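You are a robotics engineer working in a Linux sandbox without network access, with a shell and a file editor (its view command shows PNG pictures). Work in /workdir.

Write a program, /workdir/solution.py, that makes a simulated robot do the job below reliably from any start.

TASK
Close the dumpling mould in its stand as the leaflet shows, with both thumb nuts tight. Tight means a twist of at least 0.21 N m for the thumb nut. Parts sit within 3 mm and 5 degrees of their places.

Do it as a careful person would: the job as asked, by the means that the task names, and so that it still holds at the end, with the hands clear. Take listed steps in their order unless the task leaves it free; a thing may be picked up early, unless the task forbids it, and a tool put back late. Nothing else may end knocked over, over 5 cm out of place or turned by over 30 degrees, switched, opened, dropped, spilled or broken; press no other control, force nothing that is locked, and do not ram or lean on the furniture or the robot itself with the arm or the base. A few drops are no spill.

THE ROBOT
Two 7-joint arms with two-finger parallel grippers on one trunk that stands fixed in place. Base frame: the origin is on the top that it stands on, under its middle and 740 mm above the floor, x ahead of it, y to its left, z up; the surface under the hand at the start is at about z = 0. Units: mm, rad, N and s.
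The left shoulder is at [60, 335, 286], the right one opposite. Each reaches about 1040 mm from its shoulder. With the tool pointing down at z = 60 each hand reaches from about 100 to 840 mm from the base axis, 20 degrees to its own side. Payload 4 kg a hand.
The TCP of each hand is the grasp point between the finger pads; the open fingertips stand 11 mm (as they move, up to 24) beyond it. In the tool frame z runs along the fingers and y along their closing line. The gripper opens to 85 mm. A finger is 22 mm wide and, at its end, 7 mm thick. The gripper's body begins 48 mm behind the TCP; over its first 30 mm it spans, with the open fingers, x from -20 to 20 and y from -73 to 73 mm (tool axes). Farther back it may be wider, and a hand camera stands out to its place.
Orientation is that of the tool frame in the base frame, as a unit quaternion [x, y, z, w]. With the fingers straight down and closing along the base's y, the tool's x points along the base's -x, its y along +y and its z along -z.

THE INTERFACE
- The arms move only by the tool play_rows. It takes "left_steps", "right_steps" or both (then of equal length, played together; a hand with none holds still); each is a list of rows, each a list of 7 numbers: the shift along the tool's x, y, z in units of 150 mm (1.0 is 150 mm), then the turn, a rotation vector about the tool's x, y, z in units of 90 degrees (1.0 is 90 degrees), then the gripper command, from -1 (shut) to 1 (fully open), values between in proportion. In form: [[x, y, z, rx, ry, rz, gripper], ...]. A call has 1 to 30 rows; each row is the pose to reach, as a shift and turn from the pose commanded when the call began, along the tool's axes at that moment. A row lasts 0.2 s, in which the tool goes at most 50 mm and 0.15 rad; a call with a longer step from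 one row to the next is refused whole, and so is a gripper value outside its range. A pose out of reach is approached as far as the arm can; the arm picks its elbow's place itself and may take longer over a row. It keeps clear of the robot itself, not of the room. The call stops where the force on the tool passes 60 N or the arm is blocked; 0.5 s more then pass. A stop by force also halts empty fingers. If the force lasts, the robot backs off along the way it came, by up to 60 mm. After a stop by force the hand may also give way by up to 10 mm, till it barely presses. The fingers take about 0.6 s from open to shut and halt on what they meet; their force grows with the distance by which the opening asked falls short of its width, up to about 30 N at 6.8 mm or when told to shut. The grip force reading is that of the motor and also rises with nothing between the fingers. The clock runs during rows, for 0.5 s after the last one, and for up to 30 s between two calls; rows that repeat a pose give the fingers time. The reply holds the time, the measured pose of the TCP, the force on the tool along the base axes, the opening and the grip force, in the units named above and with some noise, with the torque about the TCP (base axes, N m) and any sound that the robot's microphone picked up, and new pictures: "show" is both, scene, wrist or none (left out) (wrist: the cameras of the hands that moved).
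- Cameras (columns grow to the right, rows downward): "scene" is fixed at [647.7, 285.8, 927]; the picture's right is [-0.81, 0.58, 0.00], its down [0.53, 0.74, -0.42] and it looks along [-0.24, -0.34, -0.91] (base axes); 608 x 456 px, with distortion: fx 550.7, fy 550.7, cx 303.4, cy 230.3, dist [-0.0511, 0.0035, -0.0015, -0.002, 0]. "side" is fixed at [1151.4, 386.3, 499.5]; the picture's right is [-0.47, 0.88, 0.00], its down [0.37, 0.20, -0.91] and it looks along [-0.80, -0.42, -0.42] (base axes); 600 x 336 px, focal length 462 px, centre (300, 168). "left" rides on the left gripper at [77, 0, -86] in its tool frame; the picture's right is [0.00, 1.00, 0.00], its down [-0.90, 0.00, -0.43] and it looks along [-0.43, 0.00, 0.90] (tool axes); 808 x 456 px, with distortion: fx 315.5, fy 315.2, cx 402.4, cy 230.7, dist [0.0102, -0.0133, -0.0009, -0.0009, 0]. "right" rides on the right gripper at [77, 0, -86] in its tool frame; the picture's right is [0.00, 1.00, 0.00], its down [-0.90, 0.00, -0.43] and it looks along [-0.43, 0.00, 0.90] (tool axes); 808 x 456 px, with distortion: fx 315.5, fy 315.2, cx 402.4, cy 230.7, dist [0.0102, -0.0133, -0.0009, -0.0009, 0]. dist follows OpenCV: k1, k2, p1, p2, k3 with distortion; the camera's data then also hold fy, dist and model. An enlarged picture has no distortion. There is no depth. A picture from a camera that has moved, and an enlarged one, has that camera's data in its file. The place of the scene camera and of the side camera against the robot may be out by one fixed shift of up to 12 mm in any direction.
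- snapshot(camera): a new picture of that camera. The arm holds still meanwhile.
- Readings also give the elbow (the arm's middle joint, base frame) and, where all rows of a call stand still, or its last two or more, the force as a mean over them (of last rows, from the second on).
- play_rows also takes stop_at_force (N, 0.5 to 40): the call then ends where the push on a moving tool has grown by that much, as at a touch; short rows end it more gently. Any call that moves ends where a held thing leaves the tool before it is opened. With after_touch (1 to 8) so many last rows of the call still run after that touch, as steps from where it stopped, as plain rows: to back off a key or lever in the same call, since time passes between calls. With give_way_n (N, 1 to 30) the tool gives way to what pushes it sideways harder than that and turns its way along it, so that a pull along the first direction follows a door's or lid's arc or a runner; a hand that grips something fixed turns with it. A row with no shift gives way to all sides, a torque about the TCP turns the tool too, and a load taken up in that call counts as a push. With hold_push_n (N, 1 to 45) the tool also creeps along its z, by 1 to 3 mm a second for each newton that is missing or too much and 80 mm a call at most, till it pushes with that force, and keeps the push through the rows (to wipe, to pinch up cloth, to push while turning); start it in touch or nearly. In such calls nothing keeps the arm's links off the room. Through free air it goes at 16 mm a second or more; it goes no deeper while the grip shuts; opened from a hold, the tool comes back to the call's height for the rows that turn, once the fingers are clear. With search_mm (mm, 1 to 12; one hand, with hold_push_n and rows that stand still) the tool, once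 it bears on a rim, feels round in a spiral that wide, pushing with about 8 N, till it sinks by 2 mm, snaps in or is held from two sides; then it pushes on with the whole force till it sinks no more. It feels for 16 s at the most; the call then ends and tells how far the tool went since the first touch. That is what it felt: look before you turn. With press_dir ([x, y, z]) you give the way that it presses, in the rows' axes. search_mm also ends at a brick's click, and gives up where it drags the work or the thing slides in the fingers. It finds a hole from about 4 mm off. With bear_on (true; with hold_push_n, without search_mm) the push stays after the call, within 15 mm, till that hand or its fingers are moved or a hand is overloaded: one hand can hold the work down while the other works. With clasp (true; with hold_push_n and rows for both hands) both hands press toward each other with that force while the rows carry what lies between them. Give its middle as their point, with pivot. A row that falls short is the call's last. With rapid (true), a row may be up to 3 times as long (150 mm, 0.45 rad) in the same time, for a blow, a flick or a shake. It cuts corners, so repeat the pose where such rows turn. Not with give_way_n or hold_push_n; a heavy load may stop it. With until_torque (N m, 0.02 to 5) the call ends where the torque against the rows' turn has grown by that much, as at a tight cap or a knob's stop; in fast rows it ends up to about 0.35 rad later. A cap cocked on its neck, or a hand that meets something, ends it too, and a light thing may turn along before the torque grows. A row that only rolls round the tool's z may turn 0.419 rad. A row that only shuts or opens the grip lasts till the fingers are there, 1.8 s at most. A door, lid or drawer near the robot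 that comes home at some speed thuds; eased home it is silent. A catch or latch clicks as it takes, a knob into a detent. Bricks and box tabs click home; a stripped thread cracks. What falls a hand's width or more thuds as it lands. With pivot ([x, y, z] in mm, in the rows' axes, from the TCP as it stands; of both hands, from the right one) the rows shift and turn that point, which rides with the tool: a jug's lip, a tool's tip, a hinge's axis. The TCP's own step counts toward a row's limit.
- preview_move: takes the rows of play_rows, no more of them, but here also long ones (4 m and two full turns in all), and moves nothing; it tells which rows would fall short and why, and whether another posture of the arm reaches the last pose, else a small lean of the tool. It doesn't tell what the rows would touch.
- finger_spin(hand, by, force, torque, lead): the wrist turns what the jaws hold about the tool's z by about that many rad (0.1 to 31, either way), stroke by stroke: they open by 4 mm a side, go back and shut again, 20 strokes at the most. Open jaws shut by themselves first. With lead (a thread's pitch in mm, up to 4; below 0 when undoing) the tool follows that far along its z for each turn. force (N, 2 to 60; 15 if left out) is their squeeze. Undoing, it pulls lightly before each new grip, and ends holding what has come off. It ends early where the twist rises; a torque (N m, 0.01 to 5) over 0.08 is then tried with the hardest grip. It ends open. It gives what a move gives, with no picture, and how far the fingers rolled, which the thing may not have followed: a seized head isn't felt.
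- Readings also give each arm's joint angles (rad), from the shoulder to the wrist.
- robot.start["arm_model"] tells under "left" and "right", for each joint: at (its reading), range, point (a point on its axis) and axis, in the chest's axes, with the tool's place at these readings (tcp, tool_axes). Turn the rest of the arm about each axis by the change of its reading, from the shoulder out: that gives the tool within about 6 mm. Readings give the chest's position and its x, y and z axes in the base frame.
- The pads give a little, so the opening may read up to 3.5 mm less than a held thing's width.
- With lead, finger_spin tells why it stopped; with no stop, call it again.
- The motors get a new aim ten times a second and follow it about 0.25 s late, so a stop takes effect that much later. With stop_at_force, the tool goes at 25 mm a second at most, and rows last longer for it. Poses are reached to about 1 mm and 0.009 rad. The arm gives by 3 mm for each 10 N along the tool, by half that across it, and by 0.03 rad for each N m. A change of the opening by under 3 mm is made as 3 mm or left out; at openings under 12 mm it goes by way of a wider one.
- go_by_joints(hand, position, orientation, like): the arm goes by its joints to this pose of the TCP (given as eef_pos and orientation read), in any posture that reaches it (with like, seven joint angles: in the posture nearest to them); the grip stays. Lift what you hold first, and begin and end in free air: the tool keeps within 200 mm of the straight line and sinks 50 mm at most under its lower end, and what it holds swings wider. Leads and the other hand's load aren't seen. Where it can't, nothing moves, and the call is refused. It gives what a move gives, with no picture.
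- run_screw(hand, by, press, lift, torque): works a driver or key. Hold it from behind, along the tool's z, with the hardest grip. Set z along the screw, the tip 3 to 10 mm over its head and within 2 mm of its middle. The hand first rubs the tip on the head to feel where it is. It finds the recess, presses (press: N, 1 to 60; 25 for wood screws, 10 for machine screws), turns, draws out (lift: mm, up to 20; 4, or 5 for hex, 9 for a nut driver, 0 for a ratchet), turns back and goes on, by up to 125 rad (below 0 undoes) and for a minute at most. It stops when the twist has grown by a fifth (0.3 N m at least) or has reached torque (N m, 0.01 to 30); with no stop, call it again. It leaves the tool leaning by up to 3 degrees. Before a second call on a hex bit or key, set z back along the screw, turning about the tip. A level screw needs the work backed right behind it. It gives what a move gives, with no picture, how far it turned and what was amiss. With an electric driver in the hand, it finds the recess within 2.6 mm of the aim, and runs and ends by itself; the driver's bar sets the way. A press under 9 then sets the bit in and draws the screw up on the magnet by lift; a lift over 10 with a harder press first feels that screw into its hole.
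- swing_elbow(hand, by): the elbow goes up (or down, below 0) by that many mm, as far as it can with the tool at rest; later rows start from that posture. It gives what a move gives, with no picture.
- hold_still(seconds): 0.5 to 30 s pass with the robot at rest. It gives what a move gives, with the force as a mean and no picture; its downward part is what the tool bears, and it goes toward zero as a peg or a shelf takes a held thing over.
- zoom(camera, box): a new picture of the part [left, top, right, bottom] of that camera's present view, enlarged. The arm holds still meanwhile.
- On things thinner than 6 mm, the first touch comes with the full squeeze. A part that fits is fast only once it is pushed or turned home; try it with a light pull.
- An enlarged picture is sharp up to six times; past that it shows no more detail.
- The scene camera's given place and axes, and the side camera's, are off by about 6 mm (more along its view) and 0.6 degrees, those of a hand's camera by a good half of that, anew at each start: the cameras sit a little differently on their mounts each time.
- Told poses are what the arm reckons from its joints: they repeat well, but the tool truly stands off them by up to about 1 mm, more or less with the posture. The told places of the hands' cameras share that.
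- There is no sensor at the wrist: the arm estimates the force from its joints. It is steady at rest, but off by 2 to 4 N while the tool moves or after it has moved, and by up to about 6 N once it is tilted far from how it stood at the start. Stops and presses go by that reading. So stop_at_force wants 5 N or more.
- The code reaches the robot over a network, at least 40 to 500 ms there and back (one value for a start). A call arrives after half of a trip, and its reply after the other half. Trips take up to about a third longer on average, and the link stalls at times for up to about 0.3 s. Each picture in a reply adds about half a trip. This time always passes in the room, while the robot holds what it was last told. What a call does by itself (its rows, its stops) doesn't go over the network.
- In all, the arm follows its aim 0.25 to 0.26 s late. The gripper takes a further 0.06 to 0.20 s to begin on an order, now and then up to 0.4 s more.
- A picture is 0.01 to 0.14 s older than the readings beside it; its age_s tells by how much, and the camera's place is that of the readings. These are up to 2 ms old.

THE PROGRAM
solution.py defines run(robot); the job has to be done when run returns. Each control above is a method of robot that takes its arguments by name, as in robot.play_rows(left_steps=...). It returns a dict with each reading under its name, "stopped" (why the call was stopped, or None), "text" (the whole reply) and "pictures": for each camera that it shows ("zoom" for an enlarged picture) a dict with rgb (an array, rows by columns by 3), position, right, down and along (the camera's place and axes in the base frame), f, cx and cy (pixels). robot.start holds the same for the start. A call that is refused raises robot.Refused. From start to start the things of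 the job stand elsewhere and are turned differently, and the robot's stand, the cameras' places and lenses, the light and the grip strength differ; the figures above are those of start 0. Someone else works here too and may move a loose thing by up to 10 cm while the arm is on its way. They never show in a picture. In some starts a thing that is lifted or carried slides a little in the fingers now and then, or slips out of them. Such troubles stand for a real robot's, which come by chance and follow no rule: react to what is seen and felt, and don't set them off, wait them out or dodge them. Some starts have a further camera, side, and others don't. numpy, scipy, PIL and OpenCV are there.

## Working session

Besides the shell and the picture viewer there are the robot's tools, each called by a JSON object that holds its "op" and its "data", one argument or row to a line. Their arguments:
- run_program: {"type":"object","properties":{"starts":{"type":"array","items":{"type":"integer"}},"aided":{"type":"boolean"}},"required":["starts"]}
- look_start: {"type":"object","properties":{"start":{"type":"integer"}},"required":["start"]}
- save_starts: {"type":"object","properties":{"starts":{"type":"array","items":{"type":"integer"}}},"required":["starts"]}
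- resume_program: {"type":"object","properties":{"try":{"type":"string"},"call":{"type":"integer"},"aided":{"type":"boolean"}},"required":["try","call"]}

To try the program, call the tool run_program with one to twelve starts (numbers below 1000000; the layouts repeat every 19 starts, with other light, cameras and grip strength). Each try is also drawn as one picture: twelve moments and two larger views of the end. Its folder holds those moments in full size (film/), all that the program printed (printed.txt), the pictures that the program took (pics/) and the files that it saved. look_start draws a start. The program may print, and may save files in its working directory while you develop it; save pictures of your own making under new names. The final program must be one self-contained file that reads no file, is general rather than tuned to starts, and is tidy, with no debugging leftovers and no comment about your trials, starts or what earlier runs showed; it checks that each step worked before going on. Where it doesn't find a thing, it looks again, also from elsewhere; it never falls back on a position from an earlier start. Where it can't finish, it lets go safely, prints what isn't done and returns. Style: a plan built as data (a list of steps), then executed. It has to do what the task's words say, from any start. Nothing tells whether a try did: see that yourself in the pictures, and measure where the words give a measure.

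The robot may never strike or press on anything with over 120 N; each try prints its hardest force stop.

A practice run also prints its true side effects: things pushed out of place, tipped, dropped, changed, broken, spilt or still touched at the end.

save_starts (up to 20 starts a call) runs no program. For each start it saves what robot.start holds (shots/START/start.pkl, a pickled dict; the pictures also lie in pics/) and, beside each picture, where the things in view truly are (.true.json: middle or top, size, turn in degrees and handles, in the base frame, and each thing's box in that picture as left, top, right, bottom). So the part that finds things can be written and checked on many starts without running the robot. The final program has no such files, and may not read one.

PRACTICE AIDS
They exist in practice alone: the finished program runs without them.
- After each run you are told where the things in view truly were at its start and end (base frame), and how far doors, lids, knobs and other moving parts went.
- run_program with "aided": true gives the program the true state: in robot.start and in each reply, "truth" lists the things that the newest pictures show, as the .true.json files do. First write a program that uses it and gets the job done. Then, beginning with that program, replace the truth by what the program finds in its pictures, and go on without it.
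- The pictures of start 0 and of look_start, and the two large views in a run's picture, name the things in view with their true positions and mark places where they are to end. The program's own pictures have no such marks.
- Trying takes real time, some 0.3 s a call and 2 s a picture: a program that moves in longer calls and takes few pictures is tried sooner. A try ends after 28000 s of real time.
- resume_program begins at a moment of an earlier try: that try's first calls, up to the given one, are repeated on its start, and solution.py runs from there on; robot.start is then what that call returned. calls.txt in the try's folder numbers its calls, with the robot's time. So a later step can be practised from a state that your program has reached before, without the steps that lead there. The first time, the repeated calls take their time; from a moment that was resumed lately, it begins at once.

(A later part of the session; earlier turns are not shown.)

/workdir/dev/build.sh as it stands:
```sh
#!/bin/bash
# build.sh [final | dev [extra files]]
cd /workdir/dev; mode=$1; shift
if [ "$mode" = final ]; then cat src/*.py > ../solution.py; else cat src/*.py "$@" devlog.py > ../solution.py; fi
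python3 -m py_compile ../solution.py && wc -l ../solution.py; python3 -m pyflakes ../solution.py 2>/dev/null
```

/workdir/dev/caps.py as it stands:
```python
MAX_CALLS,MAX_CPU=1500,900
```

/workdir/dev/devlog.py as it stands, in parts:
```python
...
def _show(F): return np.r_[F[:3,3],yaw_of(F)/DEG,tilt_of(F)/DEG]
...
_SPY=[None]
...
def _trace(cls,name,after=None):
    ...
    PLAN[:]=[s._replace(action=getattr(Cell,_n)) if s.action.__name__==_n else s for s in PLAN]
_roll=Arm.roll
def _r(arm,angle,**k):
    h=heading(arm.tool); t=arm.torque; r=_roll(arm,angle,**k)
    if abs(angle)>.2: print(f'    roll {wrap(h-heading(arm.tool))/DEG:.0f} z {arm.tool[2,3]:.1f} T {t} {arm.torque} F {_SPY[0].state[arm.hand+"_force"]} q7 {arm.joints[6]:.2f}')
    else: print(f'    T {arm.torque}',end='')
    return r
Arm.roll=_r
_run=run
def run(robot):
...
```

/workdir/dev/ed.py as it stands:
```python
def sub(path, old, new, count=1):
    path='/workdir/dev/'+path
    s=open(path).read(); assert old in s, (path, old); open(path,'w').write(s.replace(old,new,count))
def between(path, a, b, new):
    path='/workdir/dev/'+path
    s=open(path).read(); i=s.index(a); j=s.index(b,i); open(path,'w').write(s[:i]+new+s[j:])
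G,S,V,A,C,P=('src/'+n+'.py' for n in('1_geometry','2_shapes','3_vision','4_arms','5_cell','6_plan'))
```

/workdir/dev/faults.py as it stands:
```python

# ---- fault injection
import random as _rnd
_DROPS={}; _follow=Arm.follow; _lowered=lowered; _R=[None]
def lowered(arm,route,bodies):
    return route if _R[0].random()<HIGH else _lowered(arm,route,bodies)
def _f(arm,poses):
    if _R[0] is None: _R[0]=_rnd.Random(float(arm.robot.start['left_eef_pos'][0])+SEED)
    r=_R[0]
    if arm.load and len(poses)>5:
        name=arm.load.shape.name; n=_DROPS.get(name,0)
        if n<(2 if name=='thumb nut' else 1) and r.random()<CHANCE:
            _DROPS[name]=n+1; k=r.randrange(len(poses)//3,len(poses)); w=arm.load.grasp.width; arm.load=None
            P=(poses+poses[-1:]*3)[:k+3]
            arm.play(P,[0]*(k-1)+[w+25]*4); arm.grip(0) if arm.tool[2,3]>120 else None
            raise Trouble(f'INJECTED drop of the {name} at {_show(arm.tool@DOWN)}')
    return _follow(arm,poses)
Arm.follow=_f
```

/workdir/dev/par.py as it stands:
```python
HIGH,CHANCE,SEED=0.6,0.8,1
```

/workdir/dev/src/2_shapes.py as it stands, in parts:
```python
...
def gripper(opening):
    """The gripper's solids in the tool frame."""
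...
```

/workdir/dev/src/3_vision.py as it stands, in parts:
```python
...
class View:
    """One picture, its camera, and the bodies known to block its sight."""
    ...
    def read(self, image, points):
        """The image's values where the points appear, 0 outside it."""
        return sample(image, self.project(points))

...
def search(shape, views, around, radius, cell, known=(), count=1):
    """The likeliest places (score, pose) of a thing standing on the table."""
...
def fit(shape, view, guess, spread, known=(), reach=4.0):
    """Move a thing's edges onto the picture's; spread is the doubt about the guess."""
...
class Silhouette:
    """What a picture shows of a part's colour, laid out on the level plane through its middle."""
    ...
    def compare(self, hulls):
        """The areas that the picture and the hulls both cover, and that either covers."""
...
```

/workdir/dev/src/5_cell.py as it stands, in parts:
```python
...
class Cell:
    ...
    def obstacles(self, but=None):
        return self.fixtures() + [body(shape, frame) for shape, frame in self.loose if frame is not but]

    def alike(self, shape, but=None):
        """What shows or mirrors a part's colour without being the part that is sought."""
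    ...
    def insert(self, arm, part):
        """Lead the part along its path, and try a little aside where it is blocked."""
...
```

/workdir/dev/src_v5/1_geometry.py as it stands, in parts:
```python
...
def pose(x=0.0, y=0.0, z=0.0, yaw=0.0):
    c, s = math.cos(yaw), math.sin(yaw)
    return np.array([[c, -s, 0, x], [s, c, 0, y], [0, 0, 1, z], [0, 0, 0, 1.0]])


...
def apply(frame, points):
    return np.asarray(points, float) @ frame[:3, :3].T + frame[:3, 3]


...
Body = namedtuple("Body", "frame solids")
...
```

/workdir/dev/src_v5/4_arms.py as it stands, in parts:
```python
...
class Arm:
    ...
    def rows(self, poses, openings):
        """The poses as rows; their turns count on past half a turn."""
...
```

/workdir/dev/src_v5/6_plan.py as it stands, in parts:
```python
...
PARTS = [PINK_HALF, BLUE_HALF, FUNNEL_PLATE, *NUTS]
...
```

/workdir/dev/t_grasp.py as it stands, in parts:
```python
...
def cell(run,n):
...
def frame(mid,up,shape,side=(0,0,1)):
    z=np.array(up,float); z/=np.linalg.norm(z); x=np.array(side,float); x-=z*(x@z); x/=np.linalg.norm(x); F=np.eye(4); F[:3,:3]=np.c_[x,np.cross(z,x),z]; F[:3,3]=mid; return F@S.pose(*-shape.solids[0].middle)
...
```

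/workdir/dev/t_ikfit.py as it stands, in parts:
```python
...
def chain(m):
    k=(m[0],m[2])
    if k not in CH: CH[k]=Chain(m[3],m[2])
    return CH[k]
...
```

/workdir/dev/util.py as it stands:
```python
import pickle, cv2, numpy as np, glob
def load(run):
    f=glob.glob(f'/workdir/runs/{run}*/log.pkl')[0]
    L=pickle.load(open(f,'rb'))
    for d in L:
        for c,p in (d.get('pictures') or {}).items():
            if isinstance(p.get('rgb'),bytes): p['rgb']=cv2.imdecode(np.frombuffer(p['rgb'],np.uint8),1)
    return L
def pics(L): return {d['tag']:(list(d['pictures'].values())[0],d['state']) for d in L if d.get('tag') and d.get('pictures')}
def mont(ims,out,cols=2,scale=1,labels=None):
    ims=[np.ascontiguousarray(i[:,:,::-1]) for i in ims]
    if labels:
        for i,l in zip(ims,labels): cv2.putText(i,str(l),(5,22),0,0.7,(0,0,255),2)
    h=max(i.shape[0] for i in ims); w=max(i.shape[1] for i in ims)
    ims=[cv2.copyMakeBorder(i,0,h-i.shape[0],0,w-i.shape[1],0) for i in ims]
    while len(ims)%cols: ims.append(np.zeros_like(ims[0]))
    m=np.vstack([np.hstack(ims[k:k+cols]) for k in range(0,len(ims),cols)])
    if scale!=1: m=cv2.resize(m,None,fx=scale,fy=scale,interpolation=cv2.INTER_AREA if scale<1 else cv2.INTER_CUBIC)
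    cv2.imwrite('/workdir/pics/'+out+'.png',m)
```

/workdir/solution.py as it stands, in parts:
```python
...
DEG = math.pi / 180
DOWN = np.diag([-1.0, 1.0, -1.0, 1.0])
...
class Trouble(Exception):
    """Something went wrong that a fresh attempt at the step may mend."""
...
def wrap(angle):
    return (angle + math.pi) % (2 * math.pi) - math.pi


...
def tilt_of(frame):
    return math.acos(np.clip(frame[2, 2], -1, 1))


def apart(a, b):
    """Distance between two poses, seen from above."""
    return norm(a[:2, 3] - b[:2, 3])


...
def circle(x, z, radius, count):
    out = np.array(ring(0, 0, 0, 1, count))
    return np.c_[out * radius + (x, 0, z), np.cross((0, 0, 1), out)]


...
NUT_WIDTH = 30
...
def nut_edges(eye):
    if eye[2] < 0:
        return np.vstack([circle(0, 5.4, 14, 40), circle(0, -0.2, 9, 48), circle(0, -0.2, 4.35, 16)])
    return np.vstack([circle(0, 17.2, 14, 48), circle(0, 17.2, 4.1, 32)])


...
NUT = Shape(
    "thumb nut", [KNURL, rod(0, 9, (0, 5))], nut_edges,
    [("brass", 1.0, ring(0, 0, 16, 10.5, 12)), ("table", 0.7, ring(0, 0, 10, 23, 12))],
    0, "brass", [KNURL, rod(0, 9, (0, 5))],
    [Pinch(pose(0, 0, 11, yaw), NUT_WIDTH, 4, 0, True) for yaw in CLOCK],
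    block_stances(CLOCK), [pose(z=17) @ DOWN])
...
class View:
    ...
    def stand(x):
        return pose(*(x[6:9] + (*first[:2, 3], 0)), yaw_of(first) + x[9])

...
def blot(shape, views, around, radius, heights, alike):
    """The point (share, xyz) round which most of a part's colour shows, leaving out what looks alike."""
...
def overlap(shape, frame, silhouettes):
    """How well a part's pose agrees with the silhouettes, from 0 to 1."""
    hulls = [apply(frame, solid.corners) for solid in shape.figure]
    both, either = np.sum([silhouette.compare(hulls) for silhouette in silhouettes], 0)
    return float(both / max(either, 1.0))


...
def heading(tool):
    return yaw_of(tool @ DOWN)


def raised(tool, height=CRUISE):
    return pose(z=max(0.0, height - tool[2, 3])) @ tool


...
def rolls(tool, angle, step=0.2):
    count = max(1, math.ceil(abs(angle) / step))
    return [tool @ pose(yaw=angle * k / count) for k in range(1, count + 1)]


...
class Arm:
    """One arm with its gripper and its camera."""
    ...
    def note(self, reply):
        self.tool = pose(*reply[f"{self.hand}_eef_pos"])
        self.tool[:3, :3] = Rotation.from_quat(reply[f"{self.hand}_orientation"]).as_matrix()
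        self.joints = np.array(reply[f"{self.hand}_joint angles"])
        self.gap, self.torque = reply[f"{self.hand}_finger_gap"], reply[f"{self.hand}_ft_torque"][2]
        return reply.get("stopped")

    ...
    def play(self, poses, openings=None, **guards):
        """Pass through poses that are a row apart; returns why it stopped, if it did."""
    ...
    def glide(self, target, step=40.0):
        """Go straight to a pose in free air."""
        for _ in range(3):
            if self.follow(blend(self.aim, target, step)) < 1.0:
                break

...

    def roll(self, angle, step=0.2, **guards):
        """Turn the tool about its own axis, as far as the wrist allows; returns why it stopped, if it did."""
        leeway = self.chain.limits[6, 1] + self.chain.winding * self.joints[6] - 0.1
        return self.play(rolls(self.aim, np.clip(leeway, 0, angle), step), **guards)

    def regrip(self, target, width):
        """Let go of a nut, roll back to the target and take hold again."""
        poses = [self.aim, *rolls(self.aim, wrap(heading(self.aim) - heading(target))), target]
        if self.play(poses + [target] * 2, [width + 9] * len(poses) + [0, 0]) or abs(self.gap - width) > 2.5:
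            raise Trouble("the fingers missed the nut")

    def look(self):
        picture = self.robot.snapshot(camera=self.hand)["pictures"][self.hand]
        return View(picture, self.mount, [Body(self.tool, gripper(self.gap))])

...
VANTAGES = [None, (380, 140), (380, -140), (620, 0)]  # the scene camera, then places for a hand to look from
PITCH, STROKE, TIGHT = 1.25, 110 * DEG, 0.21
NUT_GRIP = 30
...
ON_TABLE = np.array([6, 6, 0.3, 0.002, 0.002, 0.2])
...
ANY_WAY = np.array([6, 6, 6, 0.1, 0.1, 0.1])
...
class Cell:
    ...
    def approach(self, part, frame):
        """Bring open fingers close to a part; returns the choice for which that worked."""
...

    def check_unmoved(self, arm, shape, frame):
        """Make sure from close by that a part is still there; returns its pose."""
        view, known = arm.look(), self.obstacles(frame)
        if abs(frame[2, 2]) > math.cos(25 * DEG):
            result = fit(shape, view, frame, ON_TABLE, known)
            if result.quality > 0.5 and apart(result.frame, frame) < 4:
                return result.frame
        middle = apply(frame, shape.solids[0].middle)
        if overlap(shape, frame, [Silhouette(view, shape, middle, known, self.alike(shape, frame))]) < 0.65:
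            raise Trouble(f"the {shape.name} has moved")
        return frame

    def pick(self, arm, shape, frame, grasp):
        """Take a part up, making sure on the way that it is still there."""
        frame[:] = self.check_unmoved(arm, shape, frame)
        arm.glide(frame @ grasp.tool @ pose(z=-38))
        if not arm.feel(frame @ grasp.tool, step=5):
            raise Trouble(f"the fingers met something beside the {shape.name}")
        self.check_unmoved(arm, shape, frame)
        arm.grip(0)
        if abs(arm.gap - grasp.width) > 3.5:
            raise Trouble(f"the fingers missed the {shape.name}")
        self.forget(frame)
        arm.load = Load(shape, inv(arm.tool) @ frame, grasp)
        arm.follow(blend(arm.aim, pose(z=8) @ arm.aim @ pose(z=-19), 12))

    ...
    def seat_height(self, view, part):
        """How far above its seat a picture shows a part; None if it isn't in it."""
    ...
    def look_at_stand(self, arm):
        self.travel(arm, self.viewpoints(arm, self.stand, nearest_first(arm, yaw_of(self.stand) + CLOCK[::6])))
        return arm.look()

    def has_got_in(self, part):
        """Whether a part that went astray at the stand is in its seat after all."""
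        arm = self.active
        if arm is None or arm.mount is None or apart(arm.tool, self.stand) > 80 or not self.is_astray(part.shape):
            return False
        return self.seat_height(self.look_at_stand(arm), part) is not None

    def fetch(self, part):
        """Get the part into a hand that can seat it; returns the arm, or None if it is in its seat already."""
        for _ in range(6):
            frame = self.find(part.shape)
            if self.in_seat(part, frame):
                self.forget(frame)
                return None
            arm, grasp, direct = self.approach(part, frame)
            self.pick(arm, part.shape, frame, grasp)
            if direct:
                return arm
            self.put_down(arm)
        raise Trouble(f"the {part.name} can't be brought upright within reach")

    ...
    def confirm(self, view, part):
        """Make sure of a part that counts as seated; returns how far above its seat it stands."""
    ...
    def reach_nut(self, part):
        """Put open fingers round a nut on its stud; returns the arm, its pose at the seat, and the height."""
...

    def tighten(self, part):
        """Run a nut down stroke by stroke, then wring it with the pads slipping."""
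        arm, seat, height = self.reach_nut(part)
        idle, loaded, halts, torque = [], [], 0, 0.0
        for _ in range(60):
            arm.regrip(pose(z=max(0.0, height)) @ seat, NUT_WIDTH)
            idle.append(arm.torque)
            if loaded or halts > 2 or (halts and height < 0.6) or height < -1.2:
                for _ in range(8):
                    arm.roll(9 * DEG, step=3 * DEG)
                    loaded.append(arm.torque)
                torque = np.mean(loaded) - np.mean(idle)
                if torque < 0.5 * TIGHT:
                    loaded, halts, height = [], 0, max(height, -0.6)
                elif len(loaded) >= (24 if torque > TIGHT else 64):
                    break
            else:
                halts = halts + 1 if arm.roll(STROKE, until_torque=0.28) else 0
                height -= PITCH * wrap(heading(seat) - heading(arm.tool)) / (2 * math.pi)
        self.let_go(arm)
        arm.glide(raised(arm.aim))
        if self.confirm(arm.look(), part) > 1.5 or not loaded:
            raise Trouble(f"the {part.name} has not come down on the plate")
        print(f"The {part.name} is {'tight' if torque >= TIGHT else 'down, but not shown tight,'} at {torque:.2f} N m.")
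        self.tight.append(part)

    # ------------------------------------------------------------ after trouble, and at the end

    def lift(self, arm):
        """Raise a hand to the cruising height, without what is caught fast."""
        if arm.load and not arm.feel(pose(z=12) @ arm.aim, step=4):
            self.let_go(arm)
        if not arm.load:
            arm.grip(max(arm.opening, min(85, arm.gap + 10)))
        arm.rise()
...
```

```bash
cd /workdir/dev; awk '/INJECTED drop of the thumb/{f=1} f' /workdir/runs/029_start231/trace.txt | grep "locate\|truth\|approach\|check_un.*!!\|put_down\|inspect.*-> \[" | cut -c1-210 | head -50
```

```text
    locate -> (0.75, [ 435.94   33.7    78.54 -146.71   54.03]) (1.2s)
      truth [([428.0, 36.0, 84.0], -52.0, 49), ([305.0, -186.0, 9.0], -116.0, 0)] mine [428.2  38.1  85. ] up [-0.7   0.4   0.59]
  [223 t365] approach(thumb nut by the pink half, [ 435.94   33.7    78.54 -146.71   54.03]) -> (right, Grasp([ -6.75   3.9   28.51 -30.    24.  ] w30 m18 c7.2), False) 
  [224 t365] check_unmoved(right, thumb nut, [ 435.94   33.7    78.54 -146.71   54.03]) !! the thumb nut has moved
    locate -> (0.72, [434.36  32.97  79.4  164.54  53.11]) (1.2s)
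      truth [([428.0, 36.0, 84.0], -52.0, 49), ([305.0, -186.0, 9.0], -116.0, 0)] mine [426.94  37.7   86.  ] up [-0.67  0.43  0.6 ]
  [249 t430] approach(thumb nut by the pink half, [434.36  32.97  79.4  164.54  53.11]) -> (right, Grasp([-4.14  0.   30.13  0.   24.  ] w30 m18 c8.2), False) 
  [250 t430] check_unmoved(right, thumb nut, [434.36  32.97  79.4  164.54  53.11]) !! the thumb nut has moved
    locate -> (0.70, [434.83  34.3   78.08  73.94  51.05]) (1.1s)
      truth [([428.0, 36.0, 84.0], -52.0, 49), ([305.0, -186.0, 9.0], -116.0, 0)] mine [427.36  38.47  85.  ] up [-0.68  0.38  0.63]
  [278 t460] inspect(right, thumb nut, [ 308.27 -186.18   -0.      0.      0.  ]) -> [ 305.48 -185.12    0.01   -0.      0.  ] 
  [282 t476] approach(thumb nut by the pink half, [ 305.48 -185.12    0.01   -0.      0.  ]) -> (right, Grasp([   0.      0.     30.16 -150.      0.  ] w30 m18 c0.0), True) 
    locate -> (0.74, [488.13  41.31  88.   -55.88  90.  ]) (0.9s)
      truth [([428.0, 36.0, 84.0], -52.0, 49), ([495.0, 42.0, 87.0], -87.0, 90)] mine [499.1  42.1  88. ] up [1.   0.07 0.  ]
  [320 t532] approach(thumb nut by the pink half, [488.13  41.31  88.   -55.88  90.  ]) -> (right, Grasp([ -0.   -19.19  22.08 -90.    60.  ] w30 m18 c10.0), False) 
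  [333 t558] put_down(right) -> None 
    locate -> (0.59, [431.64  39.06  94.72 -43.78  58.69]) (1.2s)
      truth [([428.0, 36.0, 84.0], -52.0, 49), ([392.0, 152.0, 9.0], -77.0, 0)] mine [432.5  29.7  89. ] up [ 0.08 -0.85 -0.52]
  [358 t593] inspect(right, thumb nut, [391.53 150.96   0.     0.     0.  ]) -> [392.94 151.45   0.     0.     0.  ] 
  [361 t607] approach(thumb nut by the pink half, [392.94 151.45   0.     0.     0.  ]) -> (right, Grasp([   0.      0.     30.16 -150.      0.  ] w30 m18 c0.0), True) 
    locate -> (0.74, [ 436.1    33.85   78.83 -132.27   55.87]) (1.2s)
      truth [([428.0, 36.0, 84.0], -52.0, 49), ([504.0, 68.0, 88.0], -129.0, 0)] mine [428.1  38.2  85. ] up [-0.73  0.4   0.56]
  [409 t697] approach(thumb nut by the blue half, [ 436.1    33.85   78.83 -132.27   55.87]) -> (right, Grasp([ -7.81   4.51  31.25 -30.    24.  ] w30 m18 c8.2), False) 
  [410 t697] check_unmoved(right, thumb nut, [ 436.1    33.85   78.83 -132.27   55.87]) !! the thumb nut has moved
    locate -> (0.74, [433.65  31.73  79.63 -52.28  54.59]) (1.3s)
      truth [([428.0, 36.0, 84.0], -52.0, 49), ([504.0, 68.0, 88.0], -129.0, 0)] mine [427.1   37.85  86.  ] up [-0.6   0.56  0.58]
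  [436 t752] approach(thumb nut by the blue half, [433.65  31.73  79.63 -52.28  54.59]) -> (right, Grasp([   2.3     3.99   32.68 -120.     12.  ] w30 m18 c7.6), False) 
  [437 t752] check_unmoved(right, thumb nut, [433.65  31.73  79.63 -52.28  54.59]) !! the thumb nut has moved
    locate -> (0.73, [ 434.47   32.41   79.75 -156.98   55.36]) (1.2s)
      truth [([428.0, 36.0, 84.0], -52.0, 49), ([504.0, 68.0, 88.0], -129.0, 0)] mine [427.15  37.73  86.  ] up [-0.67  0.48  0.57]
  [461 t808] approach(thumb nut by the blue half, [ 434.47   32.41   79.75 -156.98   55.36]) -> (right, Grasp([ -7.81   4.51  31.25 -30.    24.  ] w30 m18 c8.2), False) 
  [462 t808] check_unmoved(right, thumb nut, [ 434.47   32.41   79.75 -156.98   55.36]) !! the thumb nut has moved
    locate -> (0.67, [434.96  34.16  78.16  26.05  51.52]) (1.2s)
      truth [([428.0, 36.0, 84.0], -52.0, 49), ([504.0, 68.0, 88.0], -129.0, 0)] mine [427.47  38.41  85.  ] up [-0.68  0.39  0.62]
    locate -> (0.80, [427.24  28.19  80.01  21.28  50.53]) (1.0s)
      truth [([428.0, 36.0, 84.0], -52.0, 49), ([504.0, 68.0, 88.0], -129.0, 0)] mine [425.5  36.5  87. ] up [-0.16  0.76  0.64]
  [514 t911] approach(thumb nut by the blue half, [427.24  28.19  80.01  21.28  50.53]) -> (left, Grasp([  -3.46   -2.     33.16 -150.      0.  ] w30 m18 c8.0), False) 
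  [515 t911] check_unmoved(left, thumb nut, [427.24  28.19  80.01  21.28  50.53]) !! the thumb nut has moved
    locate -> (0.73, [ 431.86   31.77   78.25 -145.84   45.18]) (1.3s)
      truth [([428.0, 36.0, 84.0], -52.0, 49), ([504.0, 68.0, 88.0], -129.0, 0)] mine [426.24  37.19  86.  ] up [-0.51  0.49  0.7 ]
  [544 t1006] approach(thumb nut by the blue half, [ 431.86   31.77   78.25 -145.84   45.18]) -> (left, Grasp([ -7.81   4.51  31.25 150.    24.  ] w30 m18 c8.2), False) 
  [556 t1025] put_down(left) -> None 
  [560 t1028] inspect(left, thumb nut, [ 359.86  120.06   -0.17 -152.88    0.05]) -> [363.39 122.71  -0.01   0.     0.  ] 
  [563 t1044] approach(thumb nut by the blue half, [363.39 122.71  -0.01   0.     0.  ]) -> (left, Grasp([   0.      0.     30.16 -150.      0.  ] w30 m18 c0.0), True) 
```

```bash
cd /workdir/dev; cat > t_unm.py <<'E'
import sys,re,glob,pickle,cv2; sys.path.insert(0,'/workdir'); import solution as S, numpy as np
from t_grasp import cell,frame
from util import mont
ims=[];lab=[]
for f in sorted(glob.glob('/workdir/runs/02[89]_*')):
    lines=open(f+'/trace.txt').read().split('\n'); mounts={}; L=None; last=None; k=0
    for l in lines:
        m=re.search(r'calibrate\((\w+)\) -> None \[(.*?)\] \[(.*?)\]',l)
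        if m: mounts[m[1]]=np.r_[list(map(float,m[2].split())),np.array(list(map(float,m[3].split())))*S.DEG]
        m=re.search(r'mine \[(.*?)\] up \[(.*?)\]',l)
        if m: last=[np.array(list(map(float,g.split()))) for g in m.groups()]
        m=re.search(r'\[(\d+) t\d+\] check_unmoved\((\w+), ([\w ]+), \[(.*?)\]\) (..)',l)
        if m:
            v=list(map(float,m[4].split()))
            if v[4]<25 or last is None or 'half' in m[3]: continue
            k+=1
            if k>6: continue
            n=int(m[1]); hand=m[2]; shape={s.name:s for s in (S.PINK,S.BLUE,S.PLATE,S.NUT)}[m[3]]
            c,L=cell(f[14:],n); d=L[n]; a=[a for a in c.arms if a.hand==hand][0]
            c.seated=S.PARTS[:2 if shape is S.PLATE else 3]
            p=dict(d['pictures'][hand],rgb=cv2.imdecode(np.frombuffer(d['pictures'][hand]['rgb'],np.uint8),1))
            view=S.View(p,mounts[hand],[S.Body(a.tool,S.gripper(a.gap))])
            F=frame(last[0],last[1],shape,(np.cos(v[3]*S.DEG),np.sin(v[3]*S.DEG),0.001))
            sil=S.Silhouette(view,shape,last[0],c.obstacles(),c.alike(shape))
            out=[]
            for sh in ((0,0),(15,0),(0,15),(-15,0),(0,-15)):
                G=S.pose(*sh)@F; both,either=sil.compare([S.apply(G,s.corners) for s in shape.figure]); model=either-sil.area+both
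                out.append(f'{both/max(either,1):.2f}/{both/max(model,1):.2f}')
            r=S.fit(shape,view,F,S.ANY_WAY*.5,c.obstacles())
            print(f[14:],n,m[3][:5],m[5],*out,f'fit {r.quality:.2f} {r.count}')
            if shape is S.PLATE: ims.append(p['rgb']); lab.append(f[14:]+' '+str(n))
mont(ims[::2][:6],'a',cols=3,scale=.66,labels=lab[::2])
E
python3 t_unm.py
```

```text
028_start0 418 thumb -> 0.76/0.77 0.11/0.24 0.02/0.04 0.14/0.18 0.31/0.34 fit 0.54 38
028_start0 421 thumb -> 0.68/0.71 0.03/0.09 0.00/0.00 0.06/0.07 0.28/0.29 fit 0.80 32
028_start0 475 thumb -> 0.90/0.90 0.25/0.37 0.26/0.38 0.22/0.35 0.21/0.34 fit 0.91 73
028_start0 478 thumb -> 0.88/0.89 0.24/0.37 0.22/0.33 0.21/0.36 0.15/0.26 fit 0.99 79
028_start1 433 thumb -> 0.91/0.91 0.22/0.36 0.22/0.36 0.26/0.39 0.26/0.38 fit 0.99 79
028_start1 436 thumb -> 0.91/0.92 0.22/0.37 0.18/0.31 0.26/0.39 0.22/0.33 fit 0.97 78
028_start232 318 thumb -> 0.85/0.89 0.28/0.42 0.18/0.31 0.20/0.33 0.28/0.42 fit 0.97 78
028_start232 321 thumb -> 0.84/0.88 0.27/0.40 0.12/0.22 0.19/0.33 0.25/0.36 fit 0.99 79
028_start239 321 thumb -> 0.87/0.91 0.20/0.33 0.27/0.41 0.28/0.42 0.21/0.34 fit 0.97 78
028_start239 324 thumb -> 0.85/0.90 0.15/0.26 0.28/0.43 0.25/0.38 0.20/0.34 fit 0.99 79
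028_start239 373 thumb -> 0.89/0.90 0.13/0.23 0.20/0.31 0.14/0.23 0.20/0.33 fit 0.65 51
028_start239 376 thumb -> 0.90/0.91 0.17/0.30 0.22/0.36 0.19/0.30 0.24/0.40 fit 0.81 62
028_start239 409 thumb -> 0.85/0.89 0.27/0.41 0.18/0.30 0.22/0.35 0.28/0.41 fit 1.00 80
028_start239 412 thumb -> 0.87/0.90 0.28/0.44 0.13/0.24 0.24/0.41 0.24/0.36 fit 0.97 78
028_start246 337 thumb -> 0.90/0.92 0.21/0.34 0.08/0.13 0.22/0.34 0.08/0.14 fit 0.96 22
028_start246 340 thumb -> 0.88/0.89 0.24/0.40 0.07/0.13 0.25/0.40 0.14/0.22 fit 0.86 66
028_start246 370 thumb -> 0.90/0.91 0.27/0.40 0.62/0.82 0.26/0.39 0.51/0.68 fit 0.84 67
028_start246 373 thumb -> 0.91/0.91 0.32/0.50 0.65/0.85 0.30/0.48 0.65/0.73 fit 0.85 68
028_start246 418 thumb -> 0.93/0.95 0.26/0.41 0.21/0.33 0.26/0.40 0.23/0.38 fit 0.89 71
028_start246 421 thumb -> 0.90/0.94 0.28/0.45 0.19/0.31 0.29/0.49 0.23/0.38 fit 0.99 79
029_start2 170 funne -> 0.79/0.80 0.33/0.47 0.19/0.32 0.46/0.55 0.20/0.28 fit 1.00 168
029_start2 173 funne !! 0.61/0.61 0.27/0.35 0.16/0.25 0.45/0.50 0.38/0.44 fit 0.89 150
029_start2 198 funne !! 0.49/0.53 0.42/0.46 0.43/0.49 0.34/0.41 0.23/0.30 fit 0.81 117
029_start2 223 funne -> 0.77/0.78 0.34/0.47 0.20/0.33 0.46/0.55 0.20/0.27 fit 0.99 167
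029_start2 226 funne !! 0.57/0.58 0.27/0.35 0.16/0.24 0.44/0.48 0.38/0.44 fit 0.91 153
029_start2 258 funne -> 0.78/0.79 0.32/0.45 0.19/0.31 0.48/0.57 0.21/0.30 fit 0.78 131
029_start231 224 thumb !! 0.27/0.70 0.23/0.67 0.11/0.23 0.30/0.58 0.36/0.87 fit 0.88 70
029_start231 250 thumb !! 0.46/0.85 0.25/0.68 0.19/0.36 0.26/0.52 0.29/0.83 fit 0.76 61
029_start231 321 thumb -> 0.68/0.88 0.69/0.85 0.32/0.52 0.46/0.85 0.33/0.57 fit 0.94 75
029_start231 324 thumb -> 0.77/0.90 0.83/0.89 0.34/0.51 0.59/0.93 0.36/0.68 fit 0.90 72
029_start231 410 thumb !! 0.25/0.67 0.30/0.66 0.12/0.29 0.25/0.52 0.41/0.85 fit 0.76 61
029_start231 437 thumb !! 0.32/0.75 0.37/0.71 0.17/0.39 0.23/0.48 0.41/0.83 fit 0.54 43
029_start237 313 thumb -> 0.91/0.93 0.25/0.39 0.25/0.38 0.26/0.40 0.20/0.34 fit 0.95 76
029_start237 316 thumb -> 0.91/0.92 0.27/0.44 0.20/0.30 0.29/0.47 0.14/0.24 fit 1.00 80
029_start239 571 thumb -> 0.86/0.88 0.27/0.42 0.34/0.72 0.24/0.36 0.25/0.37 fit 0.26 21
029_start239 574 thumb -> 0.82/0.89 0.29/0.54 0.16/0.91 0.30/0.45 0.32/0.41 fit 0.24 19
029_start239 642 thumb -> 0.86/0.90 0.21/0.34 0.18/0.31 0.28/0.41 0.29/0.42 fit 0.97 78
029_start239 645 thumb -> 0.86/0.90 0.23/0.39 0.14/0.24 0.27/0.42 0.24/0.36 fit 0.99 79
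029_start242 228 funne -> 0.78/0.87 0.50/0.64 0.56/0.72 0.47/0.66 0.70/0.80 fit 0.42 68
029_start242 231 funne -> 0.76/0.84 0.46/0.58 0.53/0.68 0.48/0.67 0.71/0.79 fit 0.39 59
029_start242 303 thumb -> 0.88/0.88 0.30/0.44 0.24/0.37 0.31/0.43 0.25/0.37 fit 0.75 78
029_start242 306 thumb -> 0.88/0.90 0.29/0.44 0.22/0.35 0.36/0.55 0.26/0.39 fit 0.82 85
029_start7 233 funne !! 0.52/0.53 0.32/0.39 0.33/0.37 0.40/0.44 0.17/0.24 fit 0.71 137
029_start7 258 funne -> 0.68/0.71 0.59/0.65 0.65/0.72 0.56/0.65 0.63/0.65 fit 0.77 131
029_start7 261 funne !! 0.45/0.62 0.45/0.63 0.40/0.60 0.43/0.60 0.47/0.64 fit 0.83 105
029_start7 287 funne -> 0.70/0.73 0.61/0.66 0.70/0.77 0.64/0.70 0.63/0.66 fit 0.80 134
029_start7 290 funne !! 0.42/0.48 0.37/0.44 0.37/0.47 0.38/0.45 0.41/0.46 fit 0.85 104
029_start7 317 funne -> 0.68/0.71 0.61/0.65 0.69/0.76 0.62/0.68 0.61/0.64 fit 0.75 120
```

View /workdir/pics/a.png

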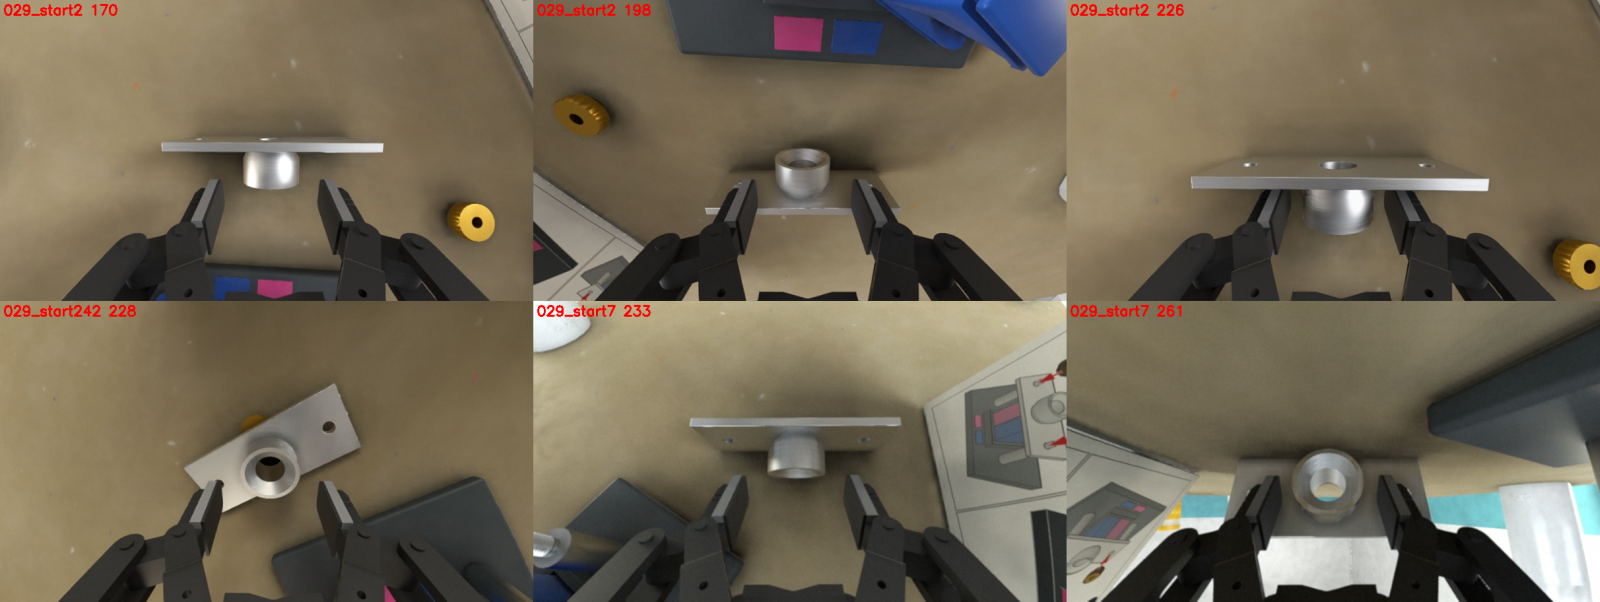

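```bash
cd /workdir/dev; cat > t_back.py <<'E'
import sys,pickle,numpy as np
from scipy.spatial.transform import Rotation as R
run,a,b=sys.argv[1],float(sys.argv[2]),float(sys.argv[3])
for d in pickle.load(open(f'/workdir/runs/{run}/log.pkl','rb')):
    s=d['state']
    if a<=s['t']<=b:
        k=[k for k in d['kw'] if k.endswith('_steps')]
        if not k: print(d['n'],d['call']); continue
        h=k[0][:-6]; rows=np.array(d['kw'][k[0]]); M=R.from_quat(s[h+'_orientation']).as_matrix()
        print(d['n'],s['t'],len(rows),'rz',np.round(rows[[0,min(1,len(rows)-1),-1],5]*90),'g',np.round(rows[[0,-1],6],2),'head %.1f'%np.degrees(np.arctan2(-M[1,0],-M[0,0])),'gap',s[h+'_finger_gap'],s[h+'_finger_force'],'T',s[h+'_ft_torque'][2],(d['stopped'] or '')[:18],[(x['yaw']) for x in d['truth'] or [] if 'nut' in x['name'] or 'stand' in x['name']])
E
python3 t_back.py 029_start239 1484 1536; python3 t_back.py 029_start10 778 806
```

```text
891 1486.5 10 rz [ 11.  22. 110.] g [-1. -1.] head 110.8 gap 29.7 20.3 T 0.01  [166.0, 88.0, 59.0]
892 1490.5 14 rz [   0.  -11. -110.] g [-0.08 -1.  ] head -139.1 gap 30.1 20.0 T -0.06  [166.0, 88.0, 59.0]
893 1493.3 10 rz [ 11.  22. 110.] g [-1. -1.] head 162.9 gap 29.7 20.2 T -0.06 stopped in row 7 ( [166.0, 35.0, 59.0]
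894 1496.5 10 rz [  0. -10. -58.] g [-0.08 -1.  ] head -138.8 gap 29.7 19.7 T 0.05  [166.0, 35.0, 59.0]
895 1497.8 3 rz [3. 6. 9.] g [-1. -1.] head -148.0 gap 30.1 19.7 T 0.05  [166.0, 35.0, 59.0]
896 1499.0 3 rz [3. 6. 9.] g [-1. -1.] head -156.8 gap 30.1 19.7 T -0.06  [166.0, 35.0, 59.0]
897 1500.2 3 rz [3. 6. 9.] g [-1. -1.] head -165.8 gap 29.7 19.7 T 0.25  [166.0, 35.0, 59.0]
898 1501.3 3 rz [3. 6. 9.] g [-1. -1.] head -174.8 gap 30.1 19.8 T 0.12  [166.0, 34.0, 59.0]
899 1502.5 3 rz [3. 6. 9.] g [-1. -1.] head 176.0 gap 29.7 20.2 T 0.1  [166.0, 34.0, 59.0]
900 1503.8 3 rz [3. 6. 9.] g [-1. -1.] head 166.9 gap 30.1 19.7 T 0.18  [166.0, 34.0, 59.0]
901 1505.0 3 rz [3. 6. 9.] g [-1. -1.] head 158.3 gap 30.1 19.7 T 0.16  [166.0, 34.0, 59.0]
902 1506.2 3 rz [3. 6. 9.] g [-1. -1.] head 149.1 gap 30.1 20.2 T 0.0  [166.0, 34.0, 59.0]
903 1509.6 11 rz [  0. -10. -72.] g [-0.08 -1.  ] head -139.1 gap 29.7 20.0 T -0.08  [166.0, 34.0, 59.0]
904 1510.6 10 rz [ 11.  22. 110.] g [-1. -1.] head -144.6 gap 29.7 19.4 T 0.18 stopped in row 2 ( [166.0, 41.0, 59.0]
905 1512.8 5 rz [ 0. -5. -5.] g [-0.08 -1.  ] head -138.8 gap 30.1 19.8 T 0.03  [166.0, 41.0, 59.0]
906 1514.0 3 rz [3. 6. 9.] g [-1. -1.] head -147.8 gap 29.7 20.3 T 0.15  [166.0, 40.0, 59.0]
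907 1515.2 3 rz [3. 6. 9.] g [-1. -1.] head -156.8 gap 30.1 19.6 T 0.16  [166.0, 36.0, 59.0]
908 1516.4 3 rz [3. 6. 9.] g [-1. -1.] head -165.9 gap 29.7 19.6 T -0.08  [166.0, 36.0, 59.0]
909 1517.6 3 rz [3. 6. 9.] g [-1. -1.] head -174.6 gap 30.1 19.9 T 0.16  [166.0, 36.0, 59.0]
910 1518.8 3 rz [3. 6. 9.] g [-1. -1.] head 176.2 gap 29.7 19.7 T 0.09  [166.0, 35.0, 59.0]
911 1520.0 3 rz [3. 6. 9.] g [-1. -1.] head 166.9 gap 30.1 19.4 T -0.17  [166.0, 35.0, 59.0]
912 1521.3 3 rz [3. 6. 9.] g [-1. -1.] head 158.4 gap 30.1 19.5 T 0.25  [166.0, 35.0, 59.0]
913 1522.5 3 rz [3. 6. 9.] g [-1. -1.] head 149.1 gap 29.7 19.4 T 0.14  [166.0, 35.0, 59.0]
914 1526.2 11 rz [  0. -10. -72.] g [-0.08 -1.  ] head -138.8 gap 29.7 19.9 T -0.07  [166.0, 35.0, 59.0]
915 1527.2 10 rz [ 11.  22. 110.] g [-1. -1.] head -145.8 gap 29.7 19.6 T -0.12 stopped in row 2 ( [166.0, 41.0, 59.0]
916 1529.6 5 rz [-0. -6. -6.] g [-0.08 -1.  ] head -139.4 gap 30.1 19.8 T -0.14  [166.0, 41.0, 59.0]
917 1530.8 3 rz [3. 6. 9.] g [-1. -1.] head -148.3 gap 29.7 19.9 T 0.17  [166.0, 41.0, 59.0]
918 1532.0 3 rz [3. 6. 9.] g [-1. -1.] head -157.2 gap 30.1 20.1 T 0.07  [166.0, 36.0, 59.0]
919 1533.3 3 rz [3. 6. 9.] g [-1. -1.] head -165.9 gap 29.7 19.9 T 0.25  [166.0, 36.0, 59.0]
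920 1534.6 3 rz [3. 6. 9.] g [-1. -1.] head -175.1 gap 30.1 19.5 T 0.12  [166.0, 35.0, 59.0]
921 1535.8 3 rz [3. 6. 9.] g [-1. -1.] head 175.8 gap 30.1 19.5 T 0.01  [166.0, 35.0, 59.0]
442 778.7 10 rz [ 11.  22. 110.] g [-1. -1.] head 96.0 gap 30.0 26.2 T 0.04  [-29.0, -121.0, -64.0]
443 783.0 14 rz [  -0.  -11. -110.] g [-0.08 -1.  ] head -154.0 gap 30.0 25.9 T 0.1  [-29.0, -121.0, -64.0]
444 785.5 10 rz [ 11.  22. 110.] g [-1. -1.] head 96.0 gap 30.0 26.0 T 0.23  [-29.0, -121.0, -155.0]
445 789.7 14 rz [  -0.  -11. -110.] g [-0.08 -1.  ] head -154.3 gap 30.0 25.8 T 0.22  [-29.0, -121.0, -155.0]
446 792.2 10 rz [ 11.  22. 110.] g [-1. -1.] head 96.2 gap 30.0 25.5 T 0.17  [-29.0, -121.0, -156.0]
447 796.3 14 rz [  -0.  -11. -110.] g [-0.08 -1.  ] head -154.3 gap 30.0 25.9 T 0.14  [-29.0, -121.0, -156.0]
448 799.7 10 rz [ 11.  22. 110.] g [-1. -1.] head 130.8 gap 30.0 26.0 T -0.04 stopped in row 9 ( [-29.0, -121.0, -150.0]
449 803.6 11 rz [  0. -11. -75.] g [-0.08 -1.  ] head -153.8 gap 30.0 25.5 T -0.03  [-30.0, -121.0, -150.0]
450 804.7 3 rz [3. 6. 9.] g [-1. -1.] head -162.6 gap 30.0 25.6 T 0.23  [-30.0, -121.0, -151.0]
451 806.0 3 rz [3. 6. 9.] g [-1. -1.] head -171.7 gap 30.0 25.3 T 0.09  [-30.0, -121.0, -153.0]
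```

```bash
cd /workdir/dev; cat > /tmp/e2.py <<'E'
import sys; sys.path.insert(0,'/workdir/dev')
from ed import *
sub(S,'circle(0, -0.2, 9, 48), circle(0, -0.2, 4.35, 16)','circle(0, -0.2, 9, 40), circle(0, -0.2, 4.1, 32)')
between(C,'    def check_unmoved(self','    def pick(self','''    def check_unmoved(self, arm, shape, frame):
        """Make sure from close by that a part is still there; returns its pose."""
        view, known, level = arm.look(), self.obstacles(frame), abs(frame[2, 2]) > math.cos(25 * DEG)
        result = fit(shape, view, frame, ON_TABLE if level else ANY_WAY / 2, known)
        if result.quality > (0.5 if level else 0.65) and apart(result.frame, frame) < (4 if level else 6):
            return result.frame if level else frame
        middle = apply(frame, shape.solids[0].middle)
        if overlap(shape, frame, [Silhouette(view, shape, middle, known, self.alike(shape, frame))]) < 0.65:
            raise Trouble(f"the {shape.name} has moved")
        return frame

    def boss_up(self, arm, frame):
        """The pose of a nut that passed for upright, if a close look shows it upside down; else None."""
        view = arm.look()
        upright, over = (fit(NUT, view, guess, ON_TABLE, self.obstacles(frame), reach=5)
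                         for guess in (frame, frame @ NUT.twins[0]))
        return over.frame if over.quality > max(0.4, upright.quality - 0.25) else None

''')
sub(C,'''            arm, grasp, direct = self.approach(part, frame)
            self.pick(''','''            arm, grasp, direct = self.approach(part, frame)
            if part.shape is NUT and tilt_of(frame) < 25 * DEG and (over := self.boss_up(arm, frame)) is not None:
                frame[:] = over
                arm, grasp, direct = self.approach(part, frame)
            self.pick(''')
sub(C,'''        """Whether a part that went astray at the stand is in its seat after all."""''','''        """Whether a part that went astray at the stand is in its seat after all; it may have knocked a half out."""''')
sub(C,'''        return self.seat_height(self.look_at_stand(arm), part) is not None
''','''        view = self.look_at_stand(arm)
        if self.seat_height(view, part) is not None:
            return True
        for half in self.seated if part.shape is not NUT else ():
            if blot(half.shape, [view], self.stand[:2, 3], 200, [20], self.alike(half.shape))[0] > 0.15:
                self.confirm(view, half)
        return False
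''')
between(C,'    def tighten(self, part):','    # ------------------------------------------------------------ after trouble','''    def run_down(self, arm, seat, height):
        """Turn a nut, stroke by stroke, through all the thread that may be left."""
        goal = height - min(THREAD, height + 2.5)
        for _ in range(40):
            arm.regrip(pose(z=max(0.0, height)) @ seat, NUT_WIDTH)
            arm.roll(STROKE)
            height -= PITCH * wrap(heading(seat) - heading(arm.tool)) / (2 * math.pi)
            if height <= goal:
                return
        raise Trouble("the wrist can't turn the nut")

    def wring(self, arm, seat):
        """Turn slowly on a seated nut with the pads slipping; returns whether it then bears the twist asked for."""
        for passes in range(1, 11):
            arm.regrip(seat, NUT_WIDTH)
            arm.roll(STROKE, step=2.5 * DEG)
            if passes >= 5:
                arm.regrip(seat, NUT_WIDTH)
                if arm.meets_twist(1.05 * TIGHT, PITCH):
                    return True
        return False

    def tighten(self, part):
        arm, seat, height = self.reach_nut(part)
        self.run_down(arm, seat, height)
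        bears = self.wring(arm, seat)
        arm.glide(raised(arm.aim))
        if self.confirm(arm.look(), part) > 2.5:
            raise Trouble(f"the {part.name} has not come down on the plate")
        if bears:
            print(f"The {part.name} is down and bears a twist of {TIGHT} N m.")
        else:
            print(f"The {part.name} is down, but the pads slip before the twist reads {TIGHT} N m.")
        self.tight.append(part)

''')
sub(C,'PITCH, STROKE, TIGHT = 1.25, 110 * DEG, 0.21','PITCH, THREAD, STROKE, TIGHT = 1.25, 7.5, 110 * DEG, 0.21')
sub(A,'''    def roll(self, angle, step=0.2, **guards):
        """Turn the tool about its own axis, as far as the wrist allows; returns why it stopped, if it did."""
        leeway = self.chain.limits[6, 1] + self.chain.winding * self.joints[6] - 0.1
        return self.play(rolls(self.aim, np.clip(leeway, 0, angle), step), **guards)
''','''    def roll(self, angle, step=0.2):
        """Turn the tool about its own axis, as far as the wrist allows."""
        leeway = self.chain.limits[6, 1] + self.chain.winding * self.joints[6] - 0.1
        self.play(rolls(self.aim, np.clip(leeway, 0, angle), step))

    def meets_twist(self, torque, pitch):
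        """Whether a held nut resists a short turn with this torque; the fingers end open."""
        stopped = self.note(self.robot.finger_spin(hand=self.hand, by=0.7, force=60, torque=torque, lead=pitch))
        self.aim, self.opening = self.tool, self.gap
        return "twist" in (stopped or "")
''')
sub(A,'''        self.gap, self.torque = reply[f"{self.hand}_finger_gap"], reply[f"{self.hand}_ft_torque"][2]
''','''        self.gap = reply[f"{self.hand}_finger_gap"]
''')
E
python3 /tmp/e2.py; python3 - <<'E'
import re
s=open('/workdir/dev/devlog.py').read()
a=s.index('_roll=Arm.roll'); b=s.index('_run=run')
s=s[:a]+'''_roll=Arm.roll
def _r(arm,angle,**k):
    h=heading(arm.tool); _roll(arm,angle,**k); st=_SPY[0].state
    print(f'    roll {wrap(h-heading(arm.tool))/DEG:.0f} z {arm.tool[2,3]:.1f} T {st[arm.hand+"_ft_torque"][2]} F {st[arm.hand+"_force"]} q7 {arm.joints[6]:.2f}')
Arm.roll=_r
_trace(Arm,'meets_twist',lambda arm,*a:f'{_show(arm.tool@DOWN)} gap {arm.gap} q {arm.joints}')
_trace(Cell,'boss_up')
'''+s[b:]
open('/workdir/dev/devlog.py','w').write(s)
E
./build.sh final; grep -n "finger_spin" -B6 -A6 /workdir/runs/025_start10/solution.py | sed -n 1,30p | cut -c1-220
```

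```text
1755 ../solution.py
1660-        proto('23',[[23]]*4,4)
1661-        proto('3',[[3]]*8,2)
1662-        proto('slowfast',[[2,4,6,29]]*3,4)
1663-    for tq in (0.15,0.21,0.26,0.32,0.45,0.8):
1664-        for k in range(2):
1665-            arm.regrip(home,30); h=heading(arm.tool)
1666:            r=robot.finger_spin(hand='left',by=0.7,force=60,torque=tq,lead=1.25); arm.note(r); arm.aim=arm.tool
1667-            print('spin',tq,'turned',round(wrap(h-heading(arm.tool))/DEG),r['stopped'],{k:v for k,v in r.items() if k not in('pictures','text','truth','stopped') and not k.startswith(('right','chest','left'))},arm.t
1668-    print(r['text'])
```

```bash
cd /workdir/dev; echo 'MAX_CALLS,MAX_CPU=850,600' > caps.py; ./build.sh dev par.py faults.py caps.py
```

```text
1882 ../solution.py
```

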